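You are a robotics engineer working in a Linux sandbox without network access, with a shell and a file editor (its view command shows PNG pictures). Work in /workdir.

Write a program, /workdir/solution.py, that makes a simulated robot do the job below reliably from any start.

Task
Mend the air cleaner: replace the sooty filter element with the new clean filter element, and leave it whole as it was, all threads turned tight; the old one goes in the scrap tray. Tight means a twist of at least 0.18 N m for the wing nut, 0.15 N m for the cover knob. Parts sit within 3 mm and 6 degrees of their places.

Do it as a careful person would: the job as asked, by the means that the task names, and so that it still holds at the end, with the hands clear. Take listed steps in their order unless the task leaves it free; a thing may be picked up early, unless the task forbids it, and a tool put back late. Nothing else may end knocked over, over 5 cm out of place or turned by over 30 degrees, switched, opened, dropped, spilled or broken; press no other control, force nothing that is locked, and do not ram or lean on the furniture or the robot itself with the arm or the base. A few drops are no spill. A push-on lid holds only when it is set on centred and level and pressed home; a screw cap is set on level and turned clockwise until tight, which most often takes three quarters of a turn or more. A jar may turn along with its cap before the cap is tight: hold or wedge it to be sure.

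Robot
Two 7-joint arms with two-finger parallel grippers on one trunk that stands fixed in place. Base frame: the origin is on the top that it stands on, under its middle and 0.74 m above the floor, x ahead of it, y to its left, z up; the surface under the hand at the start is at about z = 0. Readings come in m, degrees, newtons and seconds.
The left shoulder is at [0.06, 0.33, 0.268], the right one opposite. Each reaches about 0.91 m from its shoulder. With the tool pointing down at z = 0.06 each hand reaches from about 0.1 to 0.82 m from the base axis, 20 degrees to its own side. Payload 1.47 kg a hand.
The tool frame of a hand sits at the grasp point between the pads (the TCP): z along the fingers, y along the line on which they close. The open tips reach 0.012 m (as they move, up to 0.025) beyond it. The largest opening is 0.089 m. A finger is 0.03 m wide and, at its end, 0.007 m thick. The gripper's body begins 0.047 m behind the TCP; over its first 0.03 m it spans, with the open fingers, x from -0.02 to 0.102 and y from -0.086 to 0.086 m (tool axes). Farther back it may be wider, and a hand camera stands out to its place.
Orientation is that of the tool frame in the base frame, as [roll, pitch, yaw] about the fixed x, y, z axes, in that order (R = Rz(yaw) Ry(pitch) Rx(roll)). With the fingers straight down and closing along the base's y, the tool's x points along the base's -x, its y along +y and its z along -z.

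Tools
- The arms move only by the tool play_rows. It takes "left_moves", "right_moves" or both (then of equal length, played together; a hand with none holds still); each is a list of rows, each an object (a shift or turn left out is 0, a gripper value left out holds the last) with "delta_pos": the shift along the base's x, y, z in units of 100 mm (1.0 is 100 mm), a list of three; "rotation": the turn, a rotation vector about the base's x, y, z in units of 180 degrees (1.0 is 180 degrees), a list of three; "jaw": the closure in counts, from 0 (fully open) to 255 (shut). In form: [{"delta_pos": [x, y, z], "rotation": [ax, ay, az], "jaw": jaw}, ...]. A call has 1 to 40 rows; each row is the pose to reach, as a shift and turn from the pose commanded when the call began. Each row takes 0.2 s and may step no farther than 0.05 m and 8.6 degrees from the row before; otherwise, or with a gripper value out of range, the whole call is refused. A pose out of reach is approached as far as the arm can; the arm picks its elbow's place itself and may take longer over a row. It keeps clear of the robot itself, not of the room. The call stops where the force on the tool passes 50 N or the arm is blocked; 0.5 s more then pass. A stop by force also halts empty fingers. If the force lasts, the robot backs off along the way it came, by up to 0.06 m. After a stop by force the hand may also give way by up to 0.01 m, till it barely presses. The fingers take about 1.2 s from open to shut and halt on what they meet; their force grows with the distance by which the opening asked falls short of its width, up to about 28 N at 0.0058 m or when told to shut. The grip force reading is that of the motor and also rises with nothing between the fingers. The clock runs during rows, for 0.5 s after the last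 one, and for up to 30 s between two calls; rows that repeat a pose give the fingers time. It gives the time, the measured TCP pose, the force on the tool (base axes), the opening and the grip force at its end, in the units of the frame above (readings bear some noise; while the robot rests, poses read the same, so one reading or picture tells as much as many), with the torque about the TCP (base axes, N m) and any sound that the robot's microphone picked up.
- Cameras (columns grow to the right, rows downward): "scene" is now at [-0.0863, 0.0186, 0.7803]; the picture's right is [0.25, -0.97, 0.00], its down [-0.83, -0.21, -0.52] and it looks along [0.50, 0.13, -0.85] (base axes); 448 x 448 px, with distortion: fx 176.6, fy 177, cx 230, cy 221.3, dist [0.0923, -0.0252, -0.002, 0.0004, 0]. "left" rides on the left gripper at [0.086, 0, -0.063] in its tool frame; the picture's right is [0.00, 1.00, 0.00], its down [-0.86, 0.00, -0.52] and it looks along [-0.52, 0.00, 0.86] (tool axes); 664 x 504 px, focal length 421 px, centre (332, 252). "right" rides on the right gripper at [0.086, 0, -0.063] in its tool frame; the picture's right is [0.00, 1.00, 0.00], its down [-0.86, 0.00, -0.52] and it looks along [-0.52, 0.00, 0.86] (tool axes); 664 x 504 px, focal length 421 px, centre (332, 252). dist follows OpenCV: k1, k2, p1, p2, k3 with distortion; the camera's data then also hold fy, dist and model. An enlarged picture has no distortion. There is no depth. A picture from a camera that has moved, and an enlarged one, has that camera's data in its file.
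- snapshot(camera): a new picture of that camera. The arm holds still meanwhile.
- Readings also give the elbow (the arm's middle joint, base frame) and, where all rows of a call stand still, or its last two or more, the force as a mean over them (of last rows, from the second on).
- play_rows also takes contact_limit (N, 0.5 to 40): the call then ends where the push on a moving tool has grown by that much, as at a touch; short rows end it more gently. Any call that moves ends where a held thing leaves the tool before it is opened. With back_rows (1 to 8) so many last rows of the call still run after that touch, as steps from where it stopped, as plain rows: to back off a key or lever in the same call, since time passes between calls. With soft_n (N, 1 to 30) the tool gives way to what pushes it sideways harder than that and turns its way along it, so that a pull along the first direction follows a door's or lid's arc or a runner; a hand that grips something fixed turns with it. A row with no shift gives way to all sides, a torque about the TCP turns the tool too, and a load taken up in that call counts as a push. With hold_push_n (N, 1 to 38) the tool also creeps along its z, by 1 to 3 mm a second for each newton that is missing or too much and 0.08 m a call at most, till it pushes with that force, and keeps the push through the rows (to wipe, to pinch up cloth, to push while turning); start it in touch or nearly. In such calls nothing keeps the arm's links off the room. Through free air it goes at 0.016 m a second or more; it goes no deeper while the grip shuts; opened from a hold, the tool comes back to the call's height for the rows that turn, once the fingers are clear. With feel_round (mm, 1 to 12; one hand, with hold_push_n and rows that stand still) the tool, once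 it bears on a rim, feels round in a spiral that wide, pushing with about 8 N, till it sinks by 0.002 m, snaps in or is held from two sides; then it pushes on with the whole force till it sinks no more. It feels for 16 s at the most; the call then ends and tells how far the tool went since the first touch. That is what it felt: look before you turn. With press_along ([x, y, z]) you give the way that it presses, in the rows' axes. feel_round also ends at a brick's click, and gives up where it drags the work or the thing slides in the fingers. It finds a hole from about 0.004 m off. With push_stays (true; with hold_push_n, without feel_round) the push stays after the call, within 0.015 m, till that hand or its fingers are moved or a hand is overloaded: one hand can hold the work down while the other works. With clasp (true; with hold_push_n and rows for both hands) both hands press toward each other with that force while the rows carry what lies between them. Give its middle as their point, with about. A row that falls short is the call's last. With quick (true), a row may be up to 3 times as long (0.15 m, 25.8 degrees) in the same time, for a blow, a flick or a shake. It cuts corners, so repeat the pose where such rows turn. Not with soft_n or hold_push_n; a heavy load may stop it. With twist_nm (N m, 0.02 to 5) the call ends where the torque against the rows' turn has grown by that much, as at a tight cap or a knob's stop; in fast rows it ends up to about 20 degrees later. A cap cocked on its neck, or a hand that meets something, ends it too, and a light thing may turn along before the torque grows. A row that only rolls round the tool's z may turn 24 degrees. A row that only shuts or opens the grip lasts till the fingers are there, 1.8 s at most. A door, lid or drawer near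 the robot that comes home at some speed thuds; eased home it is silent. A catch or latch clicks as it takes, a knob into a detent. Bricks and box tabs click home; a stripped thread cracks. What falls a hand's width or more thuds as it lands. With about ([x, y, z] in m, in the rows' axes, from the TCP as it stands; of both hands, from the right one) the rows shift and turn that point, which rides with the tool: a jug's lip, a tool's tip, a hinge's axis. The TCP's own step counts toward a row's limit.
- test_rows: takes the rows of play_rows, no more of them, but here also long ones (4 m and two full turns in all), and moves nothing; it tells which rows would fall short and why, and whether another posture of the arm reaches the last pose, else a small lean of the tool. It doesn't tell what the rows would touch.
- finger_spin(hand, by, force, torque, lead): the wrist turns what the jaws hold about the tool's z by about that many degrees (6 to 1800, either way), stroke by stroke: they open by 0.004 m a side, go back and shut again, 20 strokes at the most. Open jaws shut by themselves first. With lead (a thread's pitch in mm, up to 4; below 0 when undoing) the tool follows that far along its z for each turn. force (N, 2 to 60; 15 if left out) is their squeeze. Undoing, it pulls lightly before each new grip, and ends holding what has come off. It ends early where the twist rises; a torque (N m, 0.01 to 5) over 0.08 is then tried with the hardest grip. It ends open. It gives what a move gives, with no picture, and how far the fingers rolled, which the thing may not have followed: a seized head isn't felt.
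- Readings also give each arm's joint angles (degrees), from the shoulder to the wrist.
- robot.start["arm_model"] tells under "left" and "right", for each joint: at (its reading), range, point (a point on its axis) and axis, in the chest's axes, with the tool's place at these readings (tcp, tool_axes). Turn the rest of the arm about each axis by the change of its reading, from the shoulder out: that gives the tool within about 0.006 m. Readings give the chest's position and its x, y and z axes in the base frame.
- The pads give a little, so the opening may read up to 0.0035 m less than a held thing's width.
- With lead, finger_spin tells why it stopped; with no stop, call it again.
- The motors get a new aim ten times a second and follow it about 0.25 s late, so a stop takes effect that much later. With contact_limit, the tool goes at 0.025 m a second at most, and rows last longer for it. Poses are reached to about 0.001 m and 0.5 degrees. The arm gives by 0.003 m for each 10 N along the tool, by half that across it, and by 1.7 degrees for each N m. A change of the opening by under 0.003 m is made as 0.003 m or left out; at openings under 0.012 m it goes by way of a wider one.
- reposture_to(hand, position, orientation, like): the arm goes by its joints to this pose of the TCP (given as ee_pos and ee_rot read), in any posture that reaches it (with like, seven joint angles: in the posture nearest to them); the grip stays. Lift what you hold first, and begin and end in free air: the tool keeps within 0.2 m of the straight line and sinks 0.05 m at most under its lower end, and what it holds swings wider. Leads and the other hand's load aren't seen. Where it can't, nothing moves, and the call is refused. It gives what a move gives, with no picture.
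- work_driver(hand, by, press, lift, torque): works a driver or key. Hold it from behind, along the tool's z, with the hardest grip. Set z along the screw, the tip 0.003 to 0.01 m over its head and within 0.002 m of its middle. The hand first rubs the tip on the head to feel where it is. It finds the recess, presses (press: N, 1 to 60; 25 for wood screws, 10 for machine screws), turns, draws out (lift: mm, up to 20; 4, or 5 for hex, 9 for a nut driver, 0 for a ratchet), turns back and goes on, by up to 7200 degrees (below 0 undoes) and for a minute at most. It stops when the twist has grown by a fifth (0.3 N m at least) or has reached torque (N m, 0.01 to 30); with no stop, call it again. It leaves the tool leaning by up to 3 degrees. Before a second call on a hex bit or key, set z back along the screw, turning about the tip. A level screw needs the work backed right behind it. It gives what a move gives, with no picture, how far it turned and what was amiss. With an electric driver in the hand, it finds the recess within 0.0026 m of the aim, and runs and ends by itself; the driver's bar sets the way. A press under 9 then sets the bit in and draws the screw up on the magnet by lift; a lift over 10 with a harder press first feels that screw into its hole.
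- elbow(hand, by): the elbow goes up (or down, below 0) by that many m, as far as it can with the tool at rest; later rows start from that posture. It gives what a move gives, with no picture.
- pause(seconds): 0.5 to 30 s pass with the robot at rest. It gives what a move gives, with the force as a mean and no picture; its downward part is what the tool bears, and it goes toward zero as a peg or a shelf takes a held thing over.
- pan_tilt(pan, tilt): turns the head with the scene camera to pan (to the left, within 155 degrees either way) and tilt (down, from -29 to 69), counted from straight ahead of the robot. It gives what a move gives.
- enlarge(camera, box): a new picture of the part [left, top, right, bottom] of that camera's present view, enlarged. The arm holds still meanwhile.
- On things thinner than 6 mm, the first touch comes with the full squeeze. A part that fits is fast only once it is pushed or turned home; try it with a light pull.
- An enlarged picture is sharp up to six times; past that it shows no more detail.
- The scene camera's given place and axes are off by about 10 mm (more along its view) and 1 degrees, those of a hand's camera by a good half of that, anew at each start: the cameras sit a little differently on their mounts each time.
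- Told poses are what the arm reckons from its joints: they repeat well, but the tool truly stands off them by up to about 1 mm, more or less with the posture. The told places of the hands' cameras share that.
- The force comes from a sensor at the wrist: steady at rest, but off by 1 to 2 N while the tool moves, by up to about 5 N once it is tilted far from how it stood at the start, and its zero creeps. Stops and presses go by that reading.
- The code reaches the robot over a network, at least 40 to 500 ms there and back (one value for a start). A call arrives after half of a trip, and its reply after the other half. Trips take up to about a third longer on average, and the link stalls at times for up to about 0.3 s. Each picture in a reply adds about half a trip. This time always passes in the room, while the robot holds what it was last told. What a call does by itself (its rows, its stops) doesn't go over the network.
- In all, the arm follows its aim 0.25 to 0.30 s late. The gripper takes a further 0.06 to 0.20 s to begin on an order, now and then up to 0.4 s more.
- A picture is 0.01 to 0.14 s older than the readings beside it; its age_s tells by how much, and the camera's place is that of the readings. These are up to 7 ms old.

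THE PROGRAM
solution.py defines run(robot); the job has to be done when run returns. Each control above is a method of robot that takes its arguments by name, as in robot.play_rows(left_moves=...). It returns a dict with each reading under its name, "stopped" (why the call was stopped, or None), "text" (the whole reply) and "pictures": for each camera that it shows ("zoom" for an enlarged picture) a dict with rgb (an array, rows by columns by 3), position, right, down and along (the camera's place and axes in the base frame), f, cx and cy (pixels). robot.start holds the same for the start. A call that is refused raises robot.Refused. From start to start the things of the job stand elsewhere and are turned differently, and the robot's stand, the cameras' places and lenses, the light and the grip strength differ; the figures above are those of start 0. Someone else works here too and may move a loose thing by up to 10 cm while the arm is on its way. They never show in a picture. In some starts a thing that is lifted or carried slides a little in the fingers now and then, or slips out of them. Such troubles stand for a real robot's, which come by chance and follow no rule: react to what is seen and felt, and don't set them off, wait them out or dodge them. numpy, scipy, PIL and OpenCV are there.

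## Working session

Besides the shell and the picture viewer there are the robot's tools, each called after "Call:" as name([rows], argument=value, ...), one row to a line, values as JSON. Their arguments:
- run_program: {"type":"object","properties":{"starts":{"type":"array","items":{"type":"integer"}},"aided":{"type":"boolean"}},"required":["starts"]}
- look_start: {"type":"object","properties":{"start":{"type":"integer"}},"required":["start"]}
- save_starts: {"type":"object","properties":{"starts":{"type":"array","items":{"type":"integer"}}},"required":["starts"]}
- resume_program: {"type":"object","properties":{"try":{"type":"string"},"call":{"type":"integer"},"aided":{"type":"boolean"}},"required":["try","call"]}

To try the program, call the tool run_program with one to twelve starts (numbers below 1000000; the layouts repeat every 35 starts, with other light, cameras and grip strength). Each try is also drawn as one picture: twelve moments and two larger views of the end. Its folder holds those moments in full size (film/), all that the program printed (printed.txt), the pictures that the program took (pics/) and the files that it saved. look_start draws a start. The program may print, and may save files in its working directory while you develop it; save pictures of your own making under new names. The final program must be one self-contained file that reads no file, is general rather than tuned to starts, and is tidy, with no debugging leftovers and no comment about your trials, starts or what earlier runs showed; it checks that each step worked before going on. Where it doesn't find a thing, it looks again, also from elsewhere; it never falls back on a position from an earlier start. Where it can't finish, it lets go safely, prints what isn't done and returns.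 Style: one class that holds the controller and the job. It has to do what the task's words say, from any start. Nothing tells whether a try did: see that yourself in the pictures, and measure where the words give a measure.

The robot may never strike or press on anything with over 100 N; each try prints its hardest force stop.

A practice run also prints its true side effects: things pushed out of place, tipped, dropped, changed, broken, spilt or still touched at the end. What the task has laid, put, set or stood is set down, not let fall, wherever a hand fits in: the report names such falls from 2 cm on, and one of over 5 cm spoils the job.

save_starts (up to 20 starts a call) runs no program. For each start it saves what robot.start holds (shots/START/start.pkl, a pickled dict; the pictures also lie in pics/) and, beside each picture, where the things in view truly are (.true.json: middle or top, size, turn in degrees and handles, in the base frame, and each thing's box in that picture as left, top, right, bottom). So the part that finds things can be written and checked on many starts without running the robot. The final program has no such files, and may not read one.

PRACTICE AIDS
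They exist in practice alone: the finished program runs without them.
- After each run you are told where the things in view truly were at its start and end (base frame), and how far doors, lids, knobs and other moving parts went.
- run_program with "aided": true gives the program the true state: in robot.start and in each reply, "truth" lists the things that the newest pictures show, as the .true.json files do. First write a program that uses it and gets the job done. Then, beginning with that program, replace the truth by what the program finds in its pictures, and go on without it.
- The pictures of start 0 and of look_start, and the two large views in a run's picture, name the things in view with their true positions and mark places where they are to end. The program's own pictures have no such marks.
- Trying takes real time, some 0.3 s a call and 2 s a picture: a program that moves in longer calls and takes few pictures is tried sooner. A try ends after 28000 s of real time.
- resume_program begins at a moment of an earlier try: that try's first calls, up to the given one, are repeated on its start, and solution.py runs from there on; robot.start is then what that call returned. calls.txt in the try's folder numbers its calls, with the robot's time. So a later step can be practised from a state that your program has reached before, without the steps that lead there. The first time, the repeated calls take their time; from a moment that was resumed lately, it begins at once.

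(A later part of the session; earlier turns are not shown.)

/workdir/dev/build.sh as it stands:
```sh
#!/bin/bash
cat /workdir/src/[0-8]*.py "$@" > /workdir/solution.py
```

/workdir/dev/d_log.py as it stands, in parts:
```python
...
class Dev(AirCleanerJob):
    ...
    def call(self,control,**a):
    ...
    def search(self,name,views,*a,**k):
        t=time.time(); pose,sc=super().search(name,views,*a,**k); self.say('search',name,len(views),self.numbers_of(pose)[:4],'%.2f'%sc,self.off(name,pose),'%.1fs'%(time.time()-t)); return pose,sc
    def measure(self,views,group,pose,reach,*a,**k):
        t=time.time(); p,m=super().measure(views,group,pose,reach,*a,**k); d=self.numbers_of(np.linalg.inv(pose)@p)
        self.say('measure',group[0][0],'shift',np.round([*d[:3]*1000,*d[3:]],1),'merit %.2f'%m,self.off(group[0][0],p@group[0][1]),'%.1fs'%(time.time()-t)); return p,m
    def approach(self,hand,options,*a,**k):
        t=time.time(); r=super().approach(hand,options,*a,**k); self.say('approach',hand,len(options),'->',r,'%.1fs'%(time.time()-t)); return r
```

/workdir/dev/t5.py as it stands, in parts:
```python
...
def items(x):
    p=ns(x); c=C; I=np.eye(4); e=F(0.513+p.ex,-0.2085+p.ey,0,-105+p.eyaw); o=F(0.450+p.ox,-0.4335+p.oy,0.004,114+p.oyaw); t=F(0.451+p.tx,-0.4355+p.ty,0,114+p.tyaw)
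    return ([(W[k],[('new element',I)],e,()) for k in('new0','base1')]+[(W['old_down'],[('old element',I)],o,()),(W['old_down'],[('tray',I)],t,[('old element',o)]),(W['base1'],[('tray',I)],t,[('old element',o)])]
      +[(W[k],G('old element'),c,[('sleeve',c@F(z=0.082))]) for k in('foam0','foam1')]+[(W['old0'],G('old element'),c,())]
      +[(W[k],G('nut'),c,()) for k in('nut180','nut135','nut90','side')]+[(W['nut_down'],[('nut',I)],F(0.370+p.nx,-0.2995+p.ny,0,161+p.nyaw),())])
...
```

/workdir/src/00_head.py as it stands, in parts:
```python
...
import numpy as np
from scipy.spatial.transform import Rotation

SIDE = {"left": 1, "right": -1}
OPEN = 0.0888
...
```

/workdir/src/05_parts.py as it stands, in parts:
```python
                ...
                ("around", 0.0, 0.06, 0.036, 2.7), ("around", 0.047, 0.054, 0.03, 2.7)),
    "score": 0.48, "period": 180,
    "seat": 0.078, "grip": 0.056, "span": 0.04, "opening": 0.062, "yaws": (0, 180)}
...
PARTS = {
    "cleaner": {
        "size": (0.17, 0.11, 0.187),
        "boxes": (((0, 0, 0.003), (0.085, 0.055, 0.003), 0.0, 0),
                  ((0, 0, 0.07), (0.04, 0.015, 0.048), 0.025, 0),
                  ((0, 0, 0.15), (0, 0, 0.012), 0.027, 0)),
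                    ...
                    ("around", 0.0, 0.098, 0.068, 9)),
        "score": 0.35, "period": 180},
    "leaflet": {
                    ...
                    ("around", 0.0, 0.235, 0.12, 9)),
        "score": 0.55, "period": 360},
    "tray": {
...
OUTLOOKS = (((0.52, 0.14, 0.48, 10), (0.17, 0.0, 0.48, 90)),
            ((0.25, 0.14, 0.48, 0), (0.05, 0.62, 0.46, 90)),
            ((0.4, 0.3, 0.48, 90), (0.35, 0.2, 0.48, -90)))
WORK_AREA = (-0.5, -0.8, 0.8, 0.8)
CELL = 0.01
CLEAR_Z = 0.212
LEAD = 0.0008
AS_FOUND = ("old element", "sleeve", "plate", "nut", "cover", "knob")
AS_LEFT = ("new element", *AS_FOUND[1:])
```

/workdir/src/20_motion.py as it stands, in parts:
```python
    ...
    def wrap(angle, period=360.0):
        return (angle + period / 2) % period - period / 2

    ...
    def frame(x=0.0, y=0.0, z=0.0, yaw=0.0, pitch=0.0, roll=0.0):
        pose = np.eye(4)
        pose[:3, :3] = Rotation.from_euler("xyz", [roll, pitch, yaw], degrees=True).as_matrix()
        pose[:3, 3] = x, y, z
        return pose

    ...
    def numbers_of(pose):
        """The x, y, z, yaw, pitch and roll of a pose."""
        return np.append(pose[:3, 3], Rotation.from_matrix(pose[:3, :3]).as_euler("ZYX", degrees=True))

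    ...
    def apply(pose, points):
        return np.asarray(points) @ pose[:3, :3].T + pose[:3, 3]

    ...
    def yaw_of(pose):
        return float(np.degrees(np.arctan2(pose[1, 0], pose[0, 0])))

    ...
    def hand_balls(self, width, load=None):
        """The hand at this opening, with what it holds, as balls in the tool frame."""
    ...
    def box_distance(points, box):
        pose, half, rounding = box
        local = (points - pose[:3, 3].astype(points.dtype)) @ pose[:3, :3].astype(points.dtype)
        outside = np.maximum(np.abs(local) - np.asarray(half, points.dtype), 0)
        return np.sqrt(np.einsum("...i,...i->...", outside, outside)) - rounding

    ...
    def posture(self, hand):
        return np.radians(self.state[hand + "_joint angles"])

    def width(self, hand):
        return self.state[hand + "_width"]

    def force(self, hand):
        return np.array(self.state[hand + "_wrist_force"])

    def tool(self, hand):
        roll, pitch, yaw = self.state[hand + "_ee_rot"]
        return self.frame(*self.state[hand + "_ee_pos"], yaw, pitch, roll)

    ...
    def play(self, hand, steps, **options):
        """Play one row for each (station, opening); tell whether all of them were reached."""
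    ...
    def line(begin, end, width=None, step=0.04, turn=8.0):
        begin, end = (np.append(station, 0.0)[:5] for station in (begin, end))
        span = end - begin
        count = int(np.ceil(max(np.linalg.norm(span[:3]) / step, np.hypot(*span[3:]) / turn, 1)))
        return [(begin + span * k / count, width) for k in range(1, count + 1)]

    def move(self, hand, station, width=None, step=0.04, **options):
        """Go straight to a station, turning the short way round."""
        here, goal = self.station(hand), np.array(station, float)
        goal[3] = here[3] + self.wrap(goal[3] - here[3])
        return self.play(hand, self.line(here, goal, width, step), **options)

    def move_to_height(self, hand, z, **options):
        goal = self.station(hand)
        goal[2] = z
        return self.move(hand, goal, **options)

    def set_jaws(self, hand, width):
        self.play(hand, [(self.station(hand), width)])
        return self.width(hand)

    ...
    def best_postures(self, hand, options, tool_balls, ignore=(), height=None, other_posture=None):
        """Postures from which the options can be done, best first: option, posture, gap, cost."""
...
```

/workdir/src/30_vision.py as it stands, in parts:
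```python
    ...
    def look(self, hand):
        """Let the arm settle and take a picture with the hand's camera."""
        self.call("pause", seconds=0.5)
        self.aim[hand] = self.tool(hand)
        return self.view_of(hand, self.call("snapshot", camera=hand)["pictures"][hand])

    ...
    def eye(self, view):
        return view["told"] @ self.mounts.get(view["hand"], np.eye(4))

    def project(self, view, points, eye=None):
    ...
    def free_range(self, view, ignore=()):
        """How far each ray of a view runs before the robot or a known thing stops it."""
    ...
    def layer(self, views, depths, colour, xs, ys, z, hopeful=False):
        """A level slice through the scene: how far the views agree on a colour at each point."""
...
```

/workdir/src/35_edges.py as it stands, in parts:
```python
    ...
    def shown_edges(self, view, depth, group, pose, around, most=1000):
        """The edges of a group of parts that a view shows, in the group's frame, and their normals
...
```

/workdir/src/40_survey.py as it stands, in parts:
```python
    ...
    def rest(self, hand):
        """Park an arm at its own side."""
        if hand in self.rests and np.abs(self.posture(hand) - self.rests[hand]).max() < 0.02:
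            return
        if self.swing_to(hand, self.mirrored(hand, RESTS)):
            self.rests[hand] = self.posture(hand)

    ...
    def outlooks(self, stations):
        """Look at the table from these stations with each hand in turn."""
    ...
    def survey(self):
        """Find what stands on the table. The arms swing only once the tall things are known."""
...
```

```bash
cd /workdir; cut -c1-260 runs/022_start14/out.txt; for s in 5 7 22 26 27 33 4 8 9 0 15; do echo == $s; grep -h "search\|REFUS\|approach" runs/022_start$s/out.txt | cut -c1-150; done
```

```text
[1 4]    repo l 0  [ 0.2972  0.4189  0.454  46.6   ] w 0.0888 0.0 F [ 0.2  0.  -0.1] Tz 0.0 q [-107  -59   31  107   32  123  -25] 
[3 5]    look 0 left [ 0.2971  0.4189  0.4541 46.7    -0.3   ]
[4 10]    repo r 0  [0.391  0.0014 0.4229 0.1   ] w 0.0888 0.0 F [0.2 0.  0. ] Tz -0.01 q [40  1  5 83  0 95 45] 
[6 11]    look 1 right [ 0.3911  0.0014  0.4228  0.2    -0.    ]
[6 11] search cleaner 4 [ 0.0873  0.0809  0.     42.    ] 0.50 err [ 2.3 -4.1 -0.  -3. ]  0.9s
[6 11] search leaflet 4 [   0.252   -0.088    0.    -124.   ] 0.54 err [14. 13.  0.  1.]  1.1s
[7 14]    repo l 0  [ 0.2397  0.6207  0.4598 60.    ] w 0.0888 0.1 F [ 0.2 -0.3 -0.2] Tz 0.0 q [-80 -22  15  99   6 102  -4] 
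[9 15]    look 2 left [ 0.24    0.6203  0.4594 60.     -0.1   ]
[10 18]    repo r 0  [  0.2396  -0.6202   0.46   -60.2   ] w 0.0888 0.1 F [ 0.7 -0.4 -0.4] Tz 0.0 q [-52 -20  -4  99  -1 102   4] 
[12 19]    look 3 right [  0.2398  -0.6201   0.4599 -60.1      0.2   ]
[13 22]    repo l 0  [ 0.5202  0.1394  0.4806 10.2   ] w 0.0888 0.1 F [ 0.2  0.  -0.4] Tz 0.0 q [ 22  15   1  55   0 110  33] 
[15 23]    look 4 left [ 0.5203  0.1397  0.4802 10.2     0.1   ]
[16 26]    repo l 0  [ 0.1699 -0.0001  0.4795 90.    ] w 0.0888 0.0 F [ 0.  -0.2 -0.3] Tz 0.0 q [ 59 -18   9  93   3 105 158] 
[18 27]    look 5 left [ 0.1698 -0.0002  0.4797 89.9     0.1   ]
[19 31]    repo l 0  [ 0.2393  0.6204  0.4601 60.2   ] w 0.0888 0.1 F [ 0.3  0.  -0.1] Tz 0.01 q [-57 -20  -1  99   0 102   2] 
[20 34]    repo r 0  [  0.5202  -0.1402   0.4798 -10.    ] w 0.0888 0.1 F [ 0.2 -0.1  0. ] Tz 0.0 q [ 22  15   1  55   0 110  32] 
[22 35]    look 6 right [  0.5202  -0.1402   0.4798 -10.       0.1   ]
[23 40]    repo r 0  [  0.17     0.       0.4804 -90.1   ] w 0.0888 0.0 F [ 0.3 -0.2 -0.2] Tz 0.0 q [ 65 -18   5  93   1 105 160] 
[25 41]    look 7 right [  0.1701   0.       0.4804 -90.1      0.2   ]
[25 41] search cleaner 10 [ 0.095   0.0809  0.     48.    ] 0.61 err [10.  -4.1 -0.   3. ]  2.2s
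[25 41] search leaflet 10 [   0.252   -0.104    0.    -120.   ] 0.83 err [11.  5.  0.  3.]  2.8s
[25 41] search tray 10 [ 0.4164  0.2982  0.     24.    ] 0.96  1.2s
[25 41] search new element 10 [  0.2273   0.2227   0.     132.    ] 0.71 err [-1.7 -3.3  0.  -2. ]  2.8s
== 5
[6 11] search cleaner 4 [ 0.1182  0.1273  0.     42.    ] 0.66 err [-1.8  7.3 -0.  -3. ]  0.7s
[6 11] search leaflet 4 [   0.244   -0.04     0.    -136.   ] 0.64 err [ 5. 13.  0.  0.]  0.9s
[25 40] search cleaner 10 [ 0.1182  0.1273  0.     48.    ] 0.74 err [-1.8  7.3 -0.   3. ]  0.8s
[25 40] search leaflet 10 [   0.236   -0.064    0.    -136.   ] 0.91 err [ -3. -11.   0.   0.]  1.2s
[25 40] search tray 10 [ 0.46    0.2982  0.     78.    ] 0.94  1.1s
[25 40] search new element 10 [  0.0091   0.2227   0.     126.    ] 0.51 err [-5.9 12.7  0.   9. ]  3.0s
== 7
[6 12] search cleaner 4 [ 0.3964 -0.1277  0.     90.    ] 0.74 err [-3.6 -7.7 -0.  -0. ]  0.4s
[6 12] search leaflet 4 [ 0.204 -0.016  0.    76.   ] 0.62 err [ 2. 16.  0. -2.]  0.8s
[25 42] search cleaner 10 [ 0.3964 -0.12    0.     90.    ] 0.75 err [-3.6 -0.  -0.  -0. ]  1.1s
[25 42] search leaflet 10 [ 0.196 -0.032  0.    76.   ] 0.93 err [-6.  0.  0. -2.]  1.9s
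[25 42] search tray 10 [  0.4527  -0.4364   0.     114.    ] 0.87 err [ 2.7 -1.4  0.   0. ] (old) 1.0s
[25 42] search new element 10 [ 0.5091 -0.2091  0.     66.    ] 0.75 err [-2.9 -1.1  0.  -9. ]  1.4s
== 22
[6 12] search cleaner 4 [ 0.3964  0.1814  0.     90.    ] 0.77 err [-3.6  1.4 -0.  -0. ]  0.7s
[6 12] search leaflet 4 [ 0.212  0.168  0.    92.   ] 0.59 err [-16.  20.   0.  -1.]  1.4s
[25 48] search cleaner 10 [ 0.3964  0.1736  0.     90.    ] 0.84 err [-3.6 -6.4 -0.  -0. ]  1.3s
[25 48] search leaflet 10 [ 0.228  0.144  0.    92.   ] 0.86 err [ 0. -4.  0. -1.]  1.7s
[25 48] search tray 10 [ 0.3    -0.2182  0.     90.    ] 0.91  1.7s
[25 48] search new element 10 [ 0.4818  0.0227  0.     54.    ] 0.84 err [-1.2  1.7  0.  -3. ]  1.4s
== 26
[6 12] search cleaner 4 [ 0.35    0.1273  0.     90.    ] 0.67 err [-0.  -2.7 -0.  -0. ]  0.4s
[6 12] search leaflet 4 [ 0.172  0.     0.    92.   ] 0.62 err [-10.  -6.   0.   2.]  1.4s
[25 40] search cleaner 10 [ 0.3423  0.1273  0.     90.    ] 0.69 err [-7.7 -2.7 -0.  -0. ]  1.0s
[25 40] search leaflet 10 [ 0.172  0.008  0.    96.   ] 0.87 err [-10.   2.   0.   6.]  1.5s
[25 40] search tray 10 [  0.4382  -0.1745   0.     102.    ] 0.92 err [-1.8 -3.5  0.  -5. ] (old) 2.5s
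[25 40] search new element 10 [0.3727 0.0091 0.     0.    ] 0.55 err [-5.3  3.1  0.  -2. ]  4.2s
== 27
[6 14] search cleaner 4 [ 0.4041  0.0809  0.     90.    ] 0.76 err [ 4.1  0.9 -0.  -0. ]  0.4s
[6 14] search leaflet 4 [ 0.212  0.104  0.    88.   ] 0.59 err [-5. 17.  0. -4.]  1.1s
[25 52] search cleaner 10 [ 0.4041  0.0809  0.     90.    ] 0.80 err [ 4.1  0.9 -0.  -0. ]  0.7s
[25 52] search leaflet 10 [ 0.22   0.088  0.    92.   ] 0.93 err [3. 1. 0. 0.]  2.7s
[25 52] search tray 10 [  0.2491  -0.3055   0.     108.    ] 0.89  1.1s
[25 52] search new element 10 [ 0.5682 -0.0273  0.     60.    ] 0.78 err [ 0.2 -3.3  0.  -2. ]  1.7s
== 33
[6 12] search cleaner 4 [ 0.3964  0.0732  0.     90.    ] 0.79 err [-3.6 -6.8 -0.  -0. ]  0.4s
[6 12] search leaflet 4 [ 0.196 -0.048  0.    92.   ] 0.66 err [ 2. -4.  0.  0.]  1.6s
[26 43] search cleaner 10 [ 0.3964  0.0809  0.     90.    ] 0.79 err [-3.6  0.9 -0.  -0. ]  2.3s
[26 43] search leaflet 10 [ 0.196 -0.048  0.    92.   ] 0.93 err [ 2. -4.  0.  0.]  3.7s
[26 43] search tray 10 [  0.4527  -0.32     0.     114.    ] 0.93  1.3s
[26 43] search new element 10 [ 0.5136 -0.0682  0.     24.    ] 0.90 err [ 0.6 -2.2  0.   4. ]  2.6s
== 4
[6 12] search cleaner 4 [ 0.1105 -0.12    0.     90.    ] 0.64 err [10.5 -0.  -0.  -0. ]  0.4s
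[6 12] search leaflet 4 [  0.452  -0.352   0.    -88.   ] 0.22  0.8s
[25 50] search cleaner 10 [ 0.1105 -0.12    0.     90.    ] 0.76 err [10.5 -0.  -0.  -0. ]  0.5s
[25 50] search leaflet 10 [ -0.028  -0.312   0.    144.   ] 0.35  1.0s
[25 50] search tray 10 [ 0.0745 -0.5164  0.     78.    ] 0.84  0.8s
[25 50] search new element 10 [ 0.2091 -0.3045  0.     42.    ] 0.81 err [ 4.1 -1.5  0.   0. ]  1.1s
[39 83] search cleaner 14 [ 0.1105 -0.12    0.     90.    ] 0.78 err [10.5 -0.  -0.  -0. ]  1.1s
[39 83] search leaflet 14 [-0.164 -0.16   0.    88.   ] 0.60  1.6s
[39 83] search tray 14 [ 0.0818 -0.5164  0.     84.    ] 0.93  1.7s
[39 83] search new element 14 [ 0.2091 -0.3045  0.     42.    ] 0.84 err [ 4.1 -1.5  0.   0. ]  3.4s
== 8
[6 13] search cleaner 4 [ 0.1105  0.1814  0.     90.    ] 0.60 err [10.5  1.4 -0.  -0. ]  0.4s
[6 13] search leaflet 4 [  0.46   0.     0.   -92.  ] 0.29  0.7s
[25 50] search cleaner 10 [ 0.1105  0.1736  0.     90.    ] 0.72 err [10.5 -6.4 -0.  -0. ]  0.9s
[25 50] search leaflet 10 [-0.124  0.152  0.    88.   ] 0.34  1.1s
[25 50] search tray 10 [ 0.1909 -0.0945  0.     54.    ] 0.94 err [-2.1 -0.5  0.   1. ] (old) 0.7s
[25 50] search new element 10 [ 0.2455  0.2     0.     78.    ] 0.83 err [ 4.5 -4.   0.   0. ]  1.0s
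[39 83] search cleaner 14 [ 0.1105  0.1736  0.     90.    ] 0.74 err [10.5 -6.4 -0.  -0. ]  1.3s
[39 83] search leaflet 14 [-0.188  0.168  0.    84.   ] 0.54  2.1s
[39 83] search tray 14 [ 0.1909 -0.0945  0.     54.    ] 0.94 err [-2.1 -0.5  0.   1. ] (old) 1.9s
[39 83] search new element 14 [ 0.2455  0.2     0.     78.    ] 0.86 err [ 4.5 -4.   0.   0. ]  4.8s
[53 120] search cleaner 18 [ 0.1105  0.1736  0.     90.    ] 0.74 err [10.5 -6.4 -0.  -0. ]  1.4s
[53 120] search leaflet 18 [-0.188  0.168  0.    84.   ] 0.54  2.0s
[53 120] search tray 18 [ 0.1909 -0.0945  0.     54.    ] 0.96 err [-2.1 -0.5  0.   1. ] (old) 1.6s
[53 120] search new element 18 [ 0.2455  0.2     0.     78.    ] 0.81 err [ 4.5 -4.   0.   0. ]  1.9s
== 9
[6 11] search cleaner 4 [ 0.0564  0.1427  0.     90.    ] 0.52 err [ 6.4 12.7 -0.  -0. ]  0.8s
[6 11] search leaflet 4 [ -0.004   0.064   0.    148.   ] 0.30  0.9s
[25 41] search cleaner 10 [ 0.0564  0.135   0.     90.    ] 0.56 err [ 6.4  5.  -0.  -0. ]  1.8s
[25 41] search leaflet 10 [-0.228  0.128  0.    76.   ] 0.37  3.8s
[25 41] search tray 10 [  0.1764  -0.0145   0.     144.    ] 0.95  2.6s
[25 41] search new element 10 [  0.1409  -0.1682   0.     168.    ] 0.70 err [-4.1 -6.2  0.  -5. ]  2.0s
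[39 69] search cleaner 14 [ 0.0486  0.135   0.     96.    ] 0.61 err [-1.4  5.  -0.   6. ]  1.1s
[39 69] search leaflet 14 [-0.22   0.128  0.    72.   ] 0.55  1.4s
[39 69] search tray 14 [  0.1764  -0.0145   0.     138.    ] 0.96  1.4s
[39 69] search new element 14 [ 0.1409 -0.1636  0.      0.    ] 0.68 err [-4.1 -1.6  0.   7. ]  1.9s
== 0
[6 12] search cleaner 4 [ 0.1491 -0.0273  0.     96.    ] 0.59 err [-0.9  2.7 -0.   6. ]  0.8s
[6 12] search leaflet 4 [  0.436  -0.016   0.    -96.   ] 0.59 err [ 2.  9.  0. -2.]  0.9s
[26 49] search cleaner 10 [ 0.1491 -0.0273  0.     90.    ] 0.84 err [-0.9  2.7 -0.   0. ]  2.0s
[26 49] search leaflet 10 [  0.436  -0.032   0.    -92.   ] 0.90 err [ 2. -7.  0.  2.] (old) 1.7s
[26 49] search tray 10 [ 0.1691  0.1964  0.     78.    ] 0.91 err [-5.9 -0.6  0.  -3. ] (old) 1.5s
[26 49] search new element 10 [  0.0136   0.1909   0.     120.    ] 0.64 err [ 7.6 -2.1  0.   4. ]  1.3s
== 15
[6 11] search cleaner 4 [ 0.0486 -0.1664  0.     90.    ] 0.37 err [-1.4  3.6 -0.  -0. ]  0.5s
[6 11] search leaflet 4 [-0.084 -0.096  0.    20.   ] 0.21  0.7s
[25 44] search cleaner 10 [ 0.0486 -0.1741  0.     96.    ] 0.60 err [-1.4 -4.1 -0.   6. ]  1.6s
[25 44] search leaflet 10 [ -0.116  -0.272   0.    140.   ] 0.34  1.3s
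[25 44] search tray 10 [  0.0164  -0.5745   0.     102.    ] 0.82  1.1s
[25 44] search new element 10 [ 0.1818 -0.4818  0.     54.    ] 0.66 err [ -0.2 -10.8   0.   -6. ]  1.2s
[39 73] search cleaner 14 [ 0.0486 -0.1818  0.     90.    ] 0.65 err [ -1.4 -11.8  -0.   -0. ]  0.8s
[39 73] search leaflet 14 [-0.228 -0.304  0.    84.   ] 0.45  1.1s
[39 73] search tray 14 [  0.0236  -0.5745   0.     102.    ] 0.92  1.2s
[39 73] search new element 14 [ 0.1818 -0.4818  0.     54.    ] 0.58 err [ -0.2 -10.8   0.   -6. ]  2.1s
[53 105] search cleaner 18 [ 0.0486 -0.1818  0.     90.    ] 0.69 err [ -1.4 -11.8  -0.   -0. ]  1.3s
[53 105] search leaflet 18 [-0.228 -0.304  0.    84.   ] 0.45  1.7s
[53 105] search tray 18 [  0.0236  -0.5745   0.     102.    ] 0.91  1.5s
[53 105] search new element 18 [ 0.1818 -0.4818  0.     54.    ] 0.56 err [ -0.2 -10.8   0.   -6. ]  2.3s
```

```bash
cd /workdir && sed -i 's/"score": 0.55, "period": 360/"score": 0.42, "period": 360/; s/"score": 0.35, "period": 180/"score": 0.3, "period": 180/; s/"score": 0.48, "period": 180/"score": 0.44, "period": 180/' src/05_parts.py && sed -i 's/^from scipy.spatial.transform import Rotation/from scipy.optimize import least_squares\nfrom scipy.spatial.transform import Rotation/' src/00_head.py
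cat >> src/40_survey.py <<'E'

    def find(self, hand, name):
        """Look for a thing that isn't where it was: first round about, then all over the table."""
        last = self.things.pop(name)
        x, y = last[:2, 3]
        views, area = [], (x - 0.2, y - 0.2, x + 0.2, y + 0.2)
        for stage in range(2 + len(OUTLOOKS)):
            if stage < 2:
                views += self.look_from_above(hand, last, 0.26, views)
            elif not self.loads[hand]:
                views += self.outlooks(OUTLOOKS[stage - 2])
                area = WORK_AREA
            if views:
                pose, score = self.search(name, views, area)
                if score > PARTS[name]["score"]:
                    self.things[name] = pose
                    return
        raise RuntimeError(f"the {name} is not to be found")

    def look_from_above(self, hand, pose, height, earlier, aside=0.0):
        """A view of a place, if the hand can get one, from another side than the earlier ones."""
        options, prices = [], []
        for yaw, back, rise in itertools.product(range(0, 360, 30), (0.03, 0.12), (0, 0.08)):
            x, y, _ = pose[:3, 3] + self.apply(self.frame(yaw=yaw), (back, aside, 0))
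            apart = [abs(self.wrap(yaw - self.yaw_of(view["tool"]))) for view in earlier]
            options.append([(x, y, height + rise, yaw)])
            prices.append(30 * (back + rise) + 0.15 * (120 - min([120, *apart])))
        return [] if self.approach(hand, options, prices=prices) is None else [self.look(hand)]

    # ------------------------------------------------------------------ calibration

    def mounted(self):
        """The parts on the cleaner with their poses."""
        return [(name, self.things["cleaner"] @ pose) for name, pose in self.stack.items()]

    def calibrate(self, hand):
        """Learn how a camera truly sits on its hand, from views of the cleaner from three sides."""
        self.set_jaws(hand, OPEN)
        views = []
        for height, aside in ((0.32, 0.07), (0.32, -0.07), (0.24, 0.0)):
            views += self.look_from_above(hand, self.things["cleaner"], height, views, aside)
        group = [("cleaner", np.eye(4))]
        group += [(name, pose) for name, pose in self.stack.items() if name == "cover"]
        for reach in ((0.025, 0.025, 0.014, 16, 1.5, 1.5), (0.003, 0.003, 0.003, 1, 0.6, 0.6)):
            sightings = []
            for view in views:
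                pose, merit = self.measure([view], group, self.things["cleaner"], reach,
                                           self.mounted())
                if merit > 0.4:
                    points, normals = self.shown_edges(view, self.free_range(view, ("cleaner",)),
                                                       group, pose, self.mounted())
                    sightings.append((view, points, normals,
                                      self.project(view, self.apply(pose, points))))
            if len(sightings) < 2:
                raise RuntimeError(f"the {hand} camera gets no clear views of the cleaner")
            self.fit_mount(hand, sightings)

    def fit_mount(self, hand, sightings):
        """The camera's mount and the cleaner's pose that explain all sightings best."""
        cleaner = self.things["cleaner"]
        spread = np.array([0.008, 0.008, 0.008, 0.7, 0.7, 0.7, 0.03, 0.03, 20])

        def unpack(numbers):
            x, y, yaw = numbers[6:] * spread[6:]
            return self.frame(*numbers[:6] * spread[:6]), cleaner @ self.frame(x, y, 0, yaw)

        def errors(numbers):
            mount, pose = unpack(numbers)
            misses = [(self.project(view, self.apply(pose, points), view["told"] @ mount) - pixels)
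                      * normals for view, points, normals, pixels in sightings]
            return np.append(np.concatenate(misses).sum(axis=1) / 2, numbers)

        numbers = least_squares(errors, np.ones(9) / 2, diff_step=0.02).x
        self.mounts[hand], self.things["cleaner"] = unpack(numbers)

    def take_turn(self, hand):
        """Give one arm the room, and have its camera calibrated."""
        self.rest(self.other(hand))
        if hand not in self.mounts:
            self.calibrate(hand)

    # ------------------------------------------------------------------ room on the table

    @staticmethod
    def grid():
        return [np.arange(WORK_AREA[k], WORK_AREA[k + 2], CELL) for k in (0, 1)]

    def bare_table(self, views):
        """How surely the views show bare wood in each cell; 0.4 where they show nothing."""
        return self.layer(views, [self.free_range(view) for view in views], "wood", *self.grid(), 0)

    def note_table(self, view):
        self.bare = np.clip(self.bare + 1.2 * (self.bare_table([view]) - 0.4), 0, 1)

    def leeway(self, name):
        """For each cell, how much room would be left round a part that is set down there."""
        cells = np.stack([*np.meshgrid(*self.grid()), np.zeros_like(self.bare)], axis=-1)
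        bare = cv2.medianBlur(self.bare.astype(np.float32), 3) > 0.6
        room = CELL * (cv2.distanceTransform(bare.astype(np.uint8), cv2.DIST_L2, 5) - 0.5)
        for other, pose in self.things.items():
            length, breadth, _ = PARTS[other]["size"]
            spare = 0.035 if other == "new element" else 0.01
            room = np.minimum(room, self.box_distance(cells, (pose, (length / 2, breadth / 2, 1), spare)))
        return cells, room - PARTS[name]["size"][0] / 2

    def spots(self, hands, name):
        """Free places for a part within easy reach of these hands, with their prices, best first."""
        cells, leeway = self.leeway(name)
        prices = 12 * np.linalg.norm(cells - self.things["cleaner"][:3, 3], axis=-1)
        prices += 150 * np.maximum(0, 0.045 - leeway)
        prices[leeway < 0.012] = np.inf
        for hand in hands:
            reach = np.linalg.norm(cells[..., :2] - self.arms[hand]["points"][1, :2], axis=-1)
            prices += 60 * np.maximum(0, np.abs(reach - 0.42) - 0.15)
            prices[np.abs(reach - 0.42) > 0.23] = np.inf
        spots = []
        while len(spots) < 24 and np.isfinite(prices.min()):
            best = np.unravel_index(prices.argmin(), prices.shape)
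            spots.append((cells[best], prices[best]))
            prices[np.linalg.norm(cells - cells[best], axis=-1) < 0.055] = np.inf
        return spots
E
cat > src/60_handling.py <<'E'

    # ------------------------------------------------------------------ taking parts

    def upright(self, pose, z=0.0):
        return self.frame(*pose[:2, 3], z, self.yaw_of(pose))

    def place_of(self, name):
        return self.things["cleaner"] @ self.stack[name] if name in self.stack else self.things[name]

    def grasp_paths(self, name, pose, on_cleaner):
        """For each way to take a part, the stations that the hand has to pass."""
        part, paths = PARTS[name], []
        x, y, z = pose[:3, 3] + (0, 0, part["grip"])
        hover = CLEAR_Z + (part["grip"] if on_cleaner else 0) if on_cleaner else z + 0.08
        for yaw in self.yaw_of(pose) + np.array(part["yaws"]):
            paths.append([(x, y, hover, yaw), (x, y, z, yaw)])
            if on_cleaner and "twist" in part:
                paths[-1] += [(x, y, z, yaw + 180), (x, y, hover, yaw + 180)]
        return np.array(paths)

    def effort(self, hand, paths, name, ignore):
        """How awkward the best of these paths is for an arm; infinite if it can follow none."""
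        choices = self.best_postures(hand, np.array(paths), self.hand_balls(PARTS[name]["opening"]),
                                     ignore, other_posture=self.rests.get(self.other(hand)))
        return choices[0][3] if choices else np.inf

    def effort_to_take(self, hand, name):
        on_cleaner = name in self.stack
        return self.effort(hand, self.grasp_paths(name, self.place_of(name), on_cleaner), name,
                           ("cleaner",) if on_cleaner else (name,))

    def sight_cleaner(self, view):
        """Measure the cleaner anew, since the arm's reckoning varies a little with its posture."""
        pose, merit = self.measure([view], [("cleaner", np.eye(4))], self.things["cleaner"],
                                   (0.003, 0.003, 0.002, 0.6, 0, 0), self.mounted() + view["held"])
        if merit > 0.5:
            self.things["cleaner"] = self.upright(pose)

    def sight_on_cleaner(self, view, name):
        """Measure the uppermost part on the cleaner; tell whether it shows about at its seat."""
        self.sight_cleaner(view)
        others = [(other, pose) for other, pose in self.mounted() if other != name]
        threaded = "twist" in PARTS[name]
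        reach = ((0.0005, 0.0005, 0.004, PARTS[name]["period"] / 2, 0, 0) if threaded
                 else (0.004, 0.004, 0.005, 8, 3, 3))
        pose, merit = self.measure([view], [(name, np.eye(4))], self.place_of(name), reach, others,
                                   ("cleaner",))
        if merit > SURE:
            self.stack[name] = np.linalg.inv(self.things["cleaner"]) @ pose
        return merit > SURE

    def sight_on_table(self, view, name):
        """Measure a thing that stands on the table; tell whether it shows about where expected."""
        turn = PARTS[name]["period"] / 2 if "twist" in PARTS[name] else 20
        pose, merit = self.measure([view], [(name, np.eye(4))], self.things[name],
                                   (0.016, 0.016, 0.0015, turn, 0, 0), view["held"])
        if merit > SURE:
            self.things[name] = self.upright(pose, self.things[name][2, 3])
        return merit > SURE

    def line_up(self, hand, name):
        """Bring the open hand over a part and look; returns the path to grasp it, or None."""
        part, on_cleaner = PARTS[name], name in self.stack
        prices = [0 if self.grasps.get(name, yaw) == yaw else 4 for yaw in part["yaws"]]
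        for _ in range(4):
            paths = self.grasp_paths(name, self.place_of(name), on_cleaner)
            k = self.approach(hand, paths, part["opening"], ("cleaner",) if on_cleaner else (name,),
                              prices)
            if k is None:
                return None
            view = self.look(hand)
            if on_cleaner:
                if not self.sight_on_cleaner(view, name):
                    prices[k] += 10
                    continue
            elif not self.sight_on_table(view, name):
                self.find(hand, name)
                continue
            measured = self.grasp_paths(name, self.place_of(name), on_cleaner)
            turns = np.abs(self.wrap(measured[:, 0, 3] - paths[k, 0, 3]))
            k, path = turns.argmin(), measured[turns.argmin()]
            if turns[k] < 10 and np.linalg.norm(path[0, :2] - self.station(hand)[:2]) < 0.012:
                self.grasps[name] = part["yaws"][k]
                return path
        return None

    def take(self, hand, name):
        """Grasp a part and lift it, off its thread if it has one; tell whether the hand has it."""
        part, on_cleaner = PARTS[name], name in self.stack
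        path = self.line_up(hand, name)
        if path is None:
            return False
        self.move(hand, path[0], part["opening"])
        self.set_jaws(hand, part["opening"])
        self.move_to_height(hand, path[1, 2] + 0.045)
        taken = self.move(hand, path[1], step=0.005, contact_limit=6)
        if taken and on_cleaner and "twist" in part:
            taken = self.unscrew(hand, name)
        elif taken:
            taken = abs(self.set_jaws(hand, part.get("closed", 0.0)) - part["span"]) < 0.005
        if not taken:
            self.set_jaws(hand, part["opening"])
            self.move_to_height(hand, path[0, 2])
            return False
        held = self.frame(roll=180) @ self.frame(0, 0, -part["grip"], -self.grasps[name])
        self.loads[hand] = name, held
        (self.stack if on_cleaner else self.things).pop(name)
        self.move_to_height(hand, path[0, 2], step=0.01)
        return self.holds(hand)

    def holds(self, hand):
        """Whether the jaws still hold their load; a lost one is taken to lie under the hand."""
        name, held = self.loads[hand]
        if self.width(hand) > PARTS[name]["span"] - 0.006 and self.state[hand + "_grip_force"] > 4:
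            return True
        self.loads[hand] = None
        self.things[name] = self.upright(self.tool(hand) @ held)
        return False

    def carry(self, hand, paths, ignore=(), prices=None):
        """Take the load to the start of one of the paths and see how it sits in the jaws there.
        Returns the path's number and the view, or two None."""
        k = self.approach(hand, paths, ignore=ignore, prices=prices)
        if k is None or not self.holds(hand):
            return None, None
        view, (name, held), flip = self.look(hand), self.loads[hand], self.frame(roll=180)
        pose, merit = self.measure([view], [(name, flip @ held)], view["tool"] @ flip,
                                   (0.008, 0.0015, 0.008, 3, 12, 0))
        if merit > SURE:
            self.loads[hand] = name, np.linalg.inv(view["tool"]) @ pose @ flip @ held
            view["held"] = [(name, pose @ flip @ held)]
        return k, view

    # ------------------------------------------------------------------ setting parts down

    def station_for(self, hand, pose):
        """The station at which the load has this pose."""
        return self.numbers_of(pose @ np.linalg.inv(self.loads[hand][1]) @ self.frame(roll=180))[:5]

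    def lower(self, hand, z, guarded):
        """Sink till the load touches, which is expected at height z. Returns how much higher it
        did; the last stretch is gone with a light touch."""
        sinking = self.station(hand)[2] < z + guarded or self.move_to_height(hand, z + guarded)
        if sinking and self.move_to_height(hand, z + 0.006, step=0.004, contact_limit=4):
            self.move_to_height(hand, z - 0.005, step=0.002, contact_limit=3)
        return self.station(hand)[2] - z

    def let_go(self, hand, height):
        name, _ = self.loads[hand]
        self.set_jaws(hand, PARTS[name]["opening"])
        self.loads[hand] = None
        self.move_to_height(hand, self.station(hand)[2] + 0.025, step=0.015)
        self.move(hand, [*self.station(hand)[:2], height, self.station(hand)[3]])

    def set_down(self, hand, pose):
        """Stand the load on the table or in the tray, at a pose under the hand, and check it."""
        name, goal = self.loads[hand][0], self.station_for(hand, pose)
        self.move(hand, [*goal[:2], self.station(hand)[2], *goal[3:]])
        self.lower(hand, goal[2], 0.035)
        if not self.holds(hand):
            return False
        self.let_go(hand, goal[2] + 0.08)
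        self.things[name] = pose
        return self.sight_on_table(self.look(hand), name)

    def drop_paths(self, name, poses):
        """The paths on which a hand looks at these places, and then sets a part down there."""
        paths = np.array([self.grasp_paths(name, pose, False)[0] for pose in poses])
        paths[:, :, 3] += self.grasps.get(name, 0)
        paths[:, 0, 2] += 0.13
        return paths

    def set_aside(self, hand, shared=False):
        """Set the load down on bare table; if it is shared, where the other hand can take it."""
        name = self.loads[hand][0]
        spots = self.spots(SIDE if shared else [hand], name)
        for first in range(0, len(spots), 6):
            offers = [(self.frame(*spot, yaw - self.grasps[name]), price)
                      for spot, price in spots[first:first + 6] for yaw in range(0, 360, 45)]
            if shared:
                offers = self.within_reach(self.other(hand), name, offers)
            if not offers:
                continue
            poses, prices = zip(*offers)
            k, view = self.carry(hand, self.drop_paths(name, poses), prices=prices)
            if not self.loads[hand]:
                return False
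            if view:
                self.note_table(view)
                cells, leeway = self.leeway(name)
                nearest = np.linalg.norm(cells - poses[k][:3, 3], axis=-1).argmin()
                return leeway.flat[nearest] > 0.004 and self.set_down(hand, poses[k])
        raise RuntimeError(f"there is no room to set the {name} down")

    def within_reach(self, hand, name, offers):
        """Those of the offered poses at which a hand could take a part, priced by its effort."""
        paths = [self.grasp_paths(name, pose, False) for pose, _ in offers]
        choices = self.best_postures(hand, np.concatenate(paths),
                                     self.hand_balls(PARTS[name]["opening"]),
                                     other_posture=self.rests.get(self.other(hand)))
        efforts = {k // len(paths[0]): cost for k, _, _, cost in reversed(choices)}
        return [(offers[k][0], offers[k][1] + cost) for k, cost in efforts.items()]

    def tray_poses(self):
        return [self.things["tray"] @ self.frame(z=0.004, yaw=yaw + flip)
                for yaw in (0, 25, -25, 50, -50) for flip in (0, 180)]

    def scrap(self, hand):
        """Stand the load in the scrap tray."""
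        name, before = self.loads[hand][0], self.things["tray"]
        prices = np.repeat([0, 1, 1, 3, 3], 2)
        k, view = self.carry(hand, self.drop_paths(name, self.tray_poses()), ("tray",), prices)
        if view is None:
            return False
        if not self.sight_on_table(view, "tray"):
            self.find(hand, "tray")
            return False
        if abs(self.wrap(self.yaw_of(self.things["tray"]) - self.yaw_of(before))) > 25:
            return False
        return self.set_down(hand, self.tray_poses()[k])

    # ------------------------------------------------------------------ fitting parts

    def seat_of(self, name, yaw):
        """Where a part belongs on the cleaner; the sleeve has to follow the element."""
        below = self.stack.get("new element", np.eye(4)) if name == "sleeve" else np.eye(4)
        return self.things["cleaner"] @ self.upright(below, PARTS[name]["seat"]) @ self.frame(yaw=yaw)

    def fit(self, hand):
        """Put the load on the cleaner, screw it tight if it has a thread, and check how it sits."""
        name = self.loads[hand][0]
        part, threaded = PARTS[name], "twist" in PARTS[name]
        yaws = range(0, 360, 30) if threaded else (0, 180)
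        paths = []
        for yaw in yaws:
            x, y, z, turn, _ = self.station_for(hand, self.seat_of(name, yaw))
            paths.append([(x, y, CLEAR_Z + part["grip"], turn), (x, y, z, turn)])
            paths[-1] += [(x, y, z, turn - 180)] if threaded else []
        prices = None if threaded or name == "new element" else (0, 8)
        k, view = self.carry(hand, paths, ("cleaner",), prices)
        if view is None:
            return False
        self.sight_cleaner(view)
        seat = self.seat_of(name, yaws[k])
        goal = self.station_for(hand, seat)
        hover = self.station(hand)[2]
        self.move(hand, [*goal[:2], hover, *goal[3:]])
        start = goal[2] + (0.0045 if threaded else 0.0)
        short = self.lower(hand, start, 0.183 - part["seat"])
        if not self.holds(hand):
            return False
        if short > 0.003 or threaded and not self.screw_on(hand, name, seat):
            self.move_to_height(hand, hover, step=0.01)
            return False
        self.let_go(hand, CLEAR_Z + 0.02)
        self.stack[name] = np.linalg.inv(self.things["cleaner"]) @ seat
        if not self.sight_on_cleaner(self.look(hand), name):
            return False
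        x, y, z, yaw, pitch, roll = self.numbers_of(self.stack[name])
        return threaded or (np.linalg.norm([x, y, z - part["seat"]]) < 0.0027
                            and np.linalg.norm([self.wrap(yaw, 180), pitch, roll]) < 4.5)

    # ------------------------------------------------------------------ threads

    def roll(self, hand, turn, lead=0.0, **options):
        """Turn the hand about the upright through its grasp point, following a thread."""
        here = self.station(hand)[:4]
        goal = here + [0, 0, lead * turn / 360, turn]
        return self.play(hand, self.line(here, goal, turn=23), **options)

    def regrip(self, hand, name, start):
        """Let go of a threaded part, roll back to the start of a stroke and shut the jaws."""
        here = self.station(hand)[:4]
        back = [*start[:3], here[3] + np.copysign(180, start[4]) + self.wrap(start[3] - here[3] - 180)]
        self.play(hand, [(here, PARTS[name]["opening"])] + self.line(here, back, turn=23)
                  + [(back, 0.0)])

    def on_thread(self, hand):
        """Whether what the jaws hold resists a light pull."""
        before, z = self.force(hand)[2], self.station(hand)[2]
        self.move_to_height(hand, z + 0.003)
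        resists = self.force(hand)[2] < before - 2.5
        resists = resists or not self.move_to_height(hand, z + 0.008, step=0.002, contact_limit=4)
        if resists:
            self.move_to_height(hand, z)
        return resists

    def unscrew(self, hand, name):
        """Undo a thread by half turns, till a light pull lifts the part."""
        start = np.append(self.station(hand)[:4], -1)
        self.set_jaws(hand, 0.0)
        for count in range(1, 25):
            self.roll(hand, 180, LEAD)
            if abs(self.width(hand) - PARTS[name]["span"]) > 0.006:
                return False
            if not self.on_thread(hand):
                self.strokes.setdefault(name, count)
                return True
            start[2] += LEAD / 2 * (count < 14)
            self.regrip(hand, name, start)
        return False

    def twist(self, hand, readings):
        """The mean torque about the upright over a few readings."""
        total = 0.0
        for _ in range(readings):
            total += self.call("pause", seconds=0.5)[hand + "_ft_torque"][2]
        return total / readings

    def screw_on(self, hand, name, seat):
        """Start the load on its thread, run it down by half turns and tighten it."""
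        idle = self.twist(hand, 6)
        first = self.station(hand)
        first[2] -= 0.0007
        circle = [self.station_for(hand, seat @ self.frame(yaw=-yaw)) for yaw in np.arange(0, 181, 7.5)]
        for station in circle:
            station[2] = first[2]
        for _ in range(2):
            self.play(hand, [(station, None) for station in circle])
            if self.on_thread(hand):
                break
            self.move_to_height(hand, first[2] + 0.002)
            self.play(hand, [(station + [0, 0, 0.002, 0, 0], None) for station in circle[::-1]])
        else:
            return False
        start = np.array([*seat[:2, 3], seat[2, 3] + PARTS[name]["grip"] + 0.001, first[3], 1])
        for count in range(2, 25):
            self.regrip(hand, name, start)
            if self.roll(hand, -180, LEAD, twist_nm=0.12):
                continue
            while (left := 180 + self.wrap(self.station(hand)[3] - start[3] + 90) - 90) > 2:
                self.roll(hand, -min(left, 5))
                wanted = idle + PARTS[name]["twist"]
                if self.twist(hand, 2) > wanted and self.twist(hand, 4) > wanted - 0.02:
                    return True
        return False

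    # ------------------------------------------------------------------ the job

    def choose_hand(self):
        """The arm that has the easier work at the cleaner and can do the most without help."""
        costs = {}
        for hand in SIDE:
            costs[hand] = sum(min(self.effort_to_take(hand, name), 200) for name in ("nut", "sleeve"))
            costs[hand] += min(self.effort_to_take(hand, "new element"), 12)
            costs[hand] += min(self.effort_to_scrap(hand), 12)
            costs[hand] += 2 * max(0, 10 - len(self.spots([hand], "cover")))
        return min(costs, key=costs.get)

    def effort_to_scrap(self, hand):
        return self.effort(hand, self.drop_paths("old element", self.tray_poses()), "old element",
                           ("tray",))

    def transfer(self, name, hand, deliver):
        """Have a hand take a part and deliver it; the other passes on what is out of its reach."""
        for _ in range(10):
            taker = next((holder for holder in SIDE if self.loads[holder]), None)
            if taker is None:
                efforts = {hand: self.effort_to_take(hand, name)}
                if efforts[hand] > 15:
                    efforts[self.other(hand)] = self.effort_to_take(self.other(hand), name) + 12
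                taker = min(efforts, key=efforts.get)
                self.take_turn(taker)
                if not self.take(taker, name):
                    continue
            if taker != hand:
                self.set_aside(taker, shared=True)
            elif deliver(hand):
                return
        raise RuntimeError(f"the {name} could not be moved to its place")

    def mend(self):
        self.survey()
        for hand in SIDE:
            self.rest(hand)
        hand = self.choose_hand()
        for name in reversed(AS_FOUND[1:]):
            self.transfer(name, hand, self.set_aside)
        efforts = {arm: self.effort_to_scrap(arm) + 12 * (arm != hand) for arm in SIDE}
        self.transfer("old element", min(efforts, key=efforts.get), self.scrap)
        for name in AS_LEFT:
            self.transfer(name, hand, self.fit)
        self.rest(hand)
E
echo 'SURE = 0.4' >> src/05_parts.py
cat > dev/d_full.py <<'E'
def run(robot):
    sys.stdout=open('out.txt','w',buffering=1)
    j=Dev(robot)
    try: j.mend(); print('DONE')
    except RuntimeError as e: print('GAVE UP',e)
    except Exception:
        import traceback; traceback.print_exc(file=sys.stdout)
E
dev/build.sh dev/d_log.py dev/d_full.py && python3 -c "import solution"
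```

```text
(no output)
```

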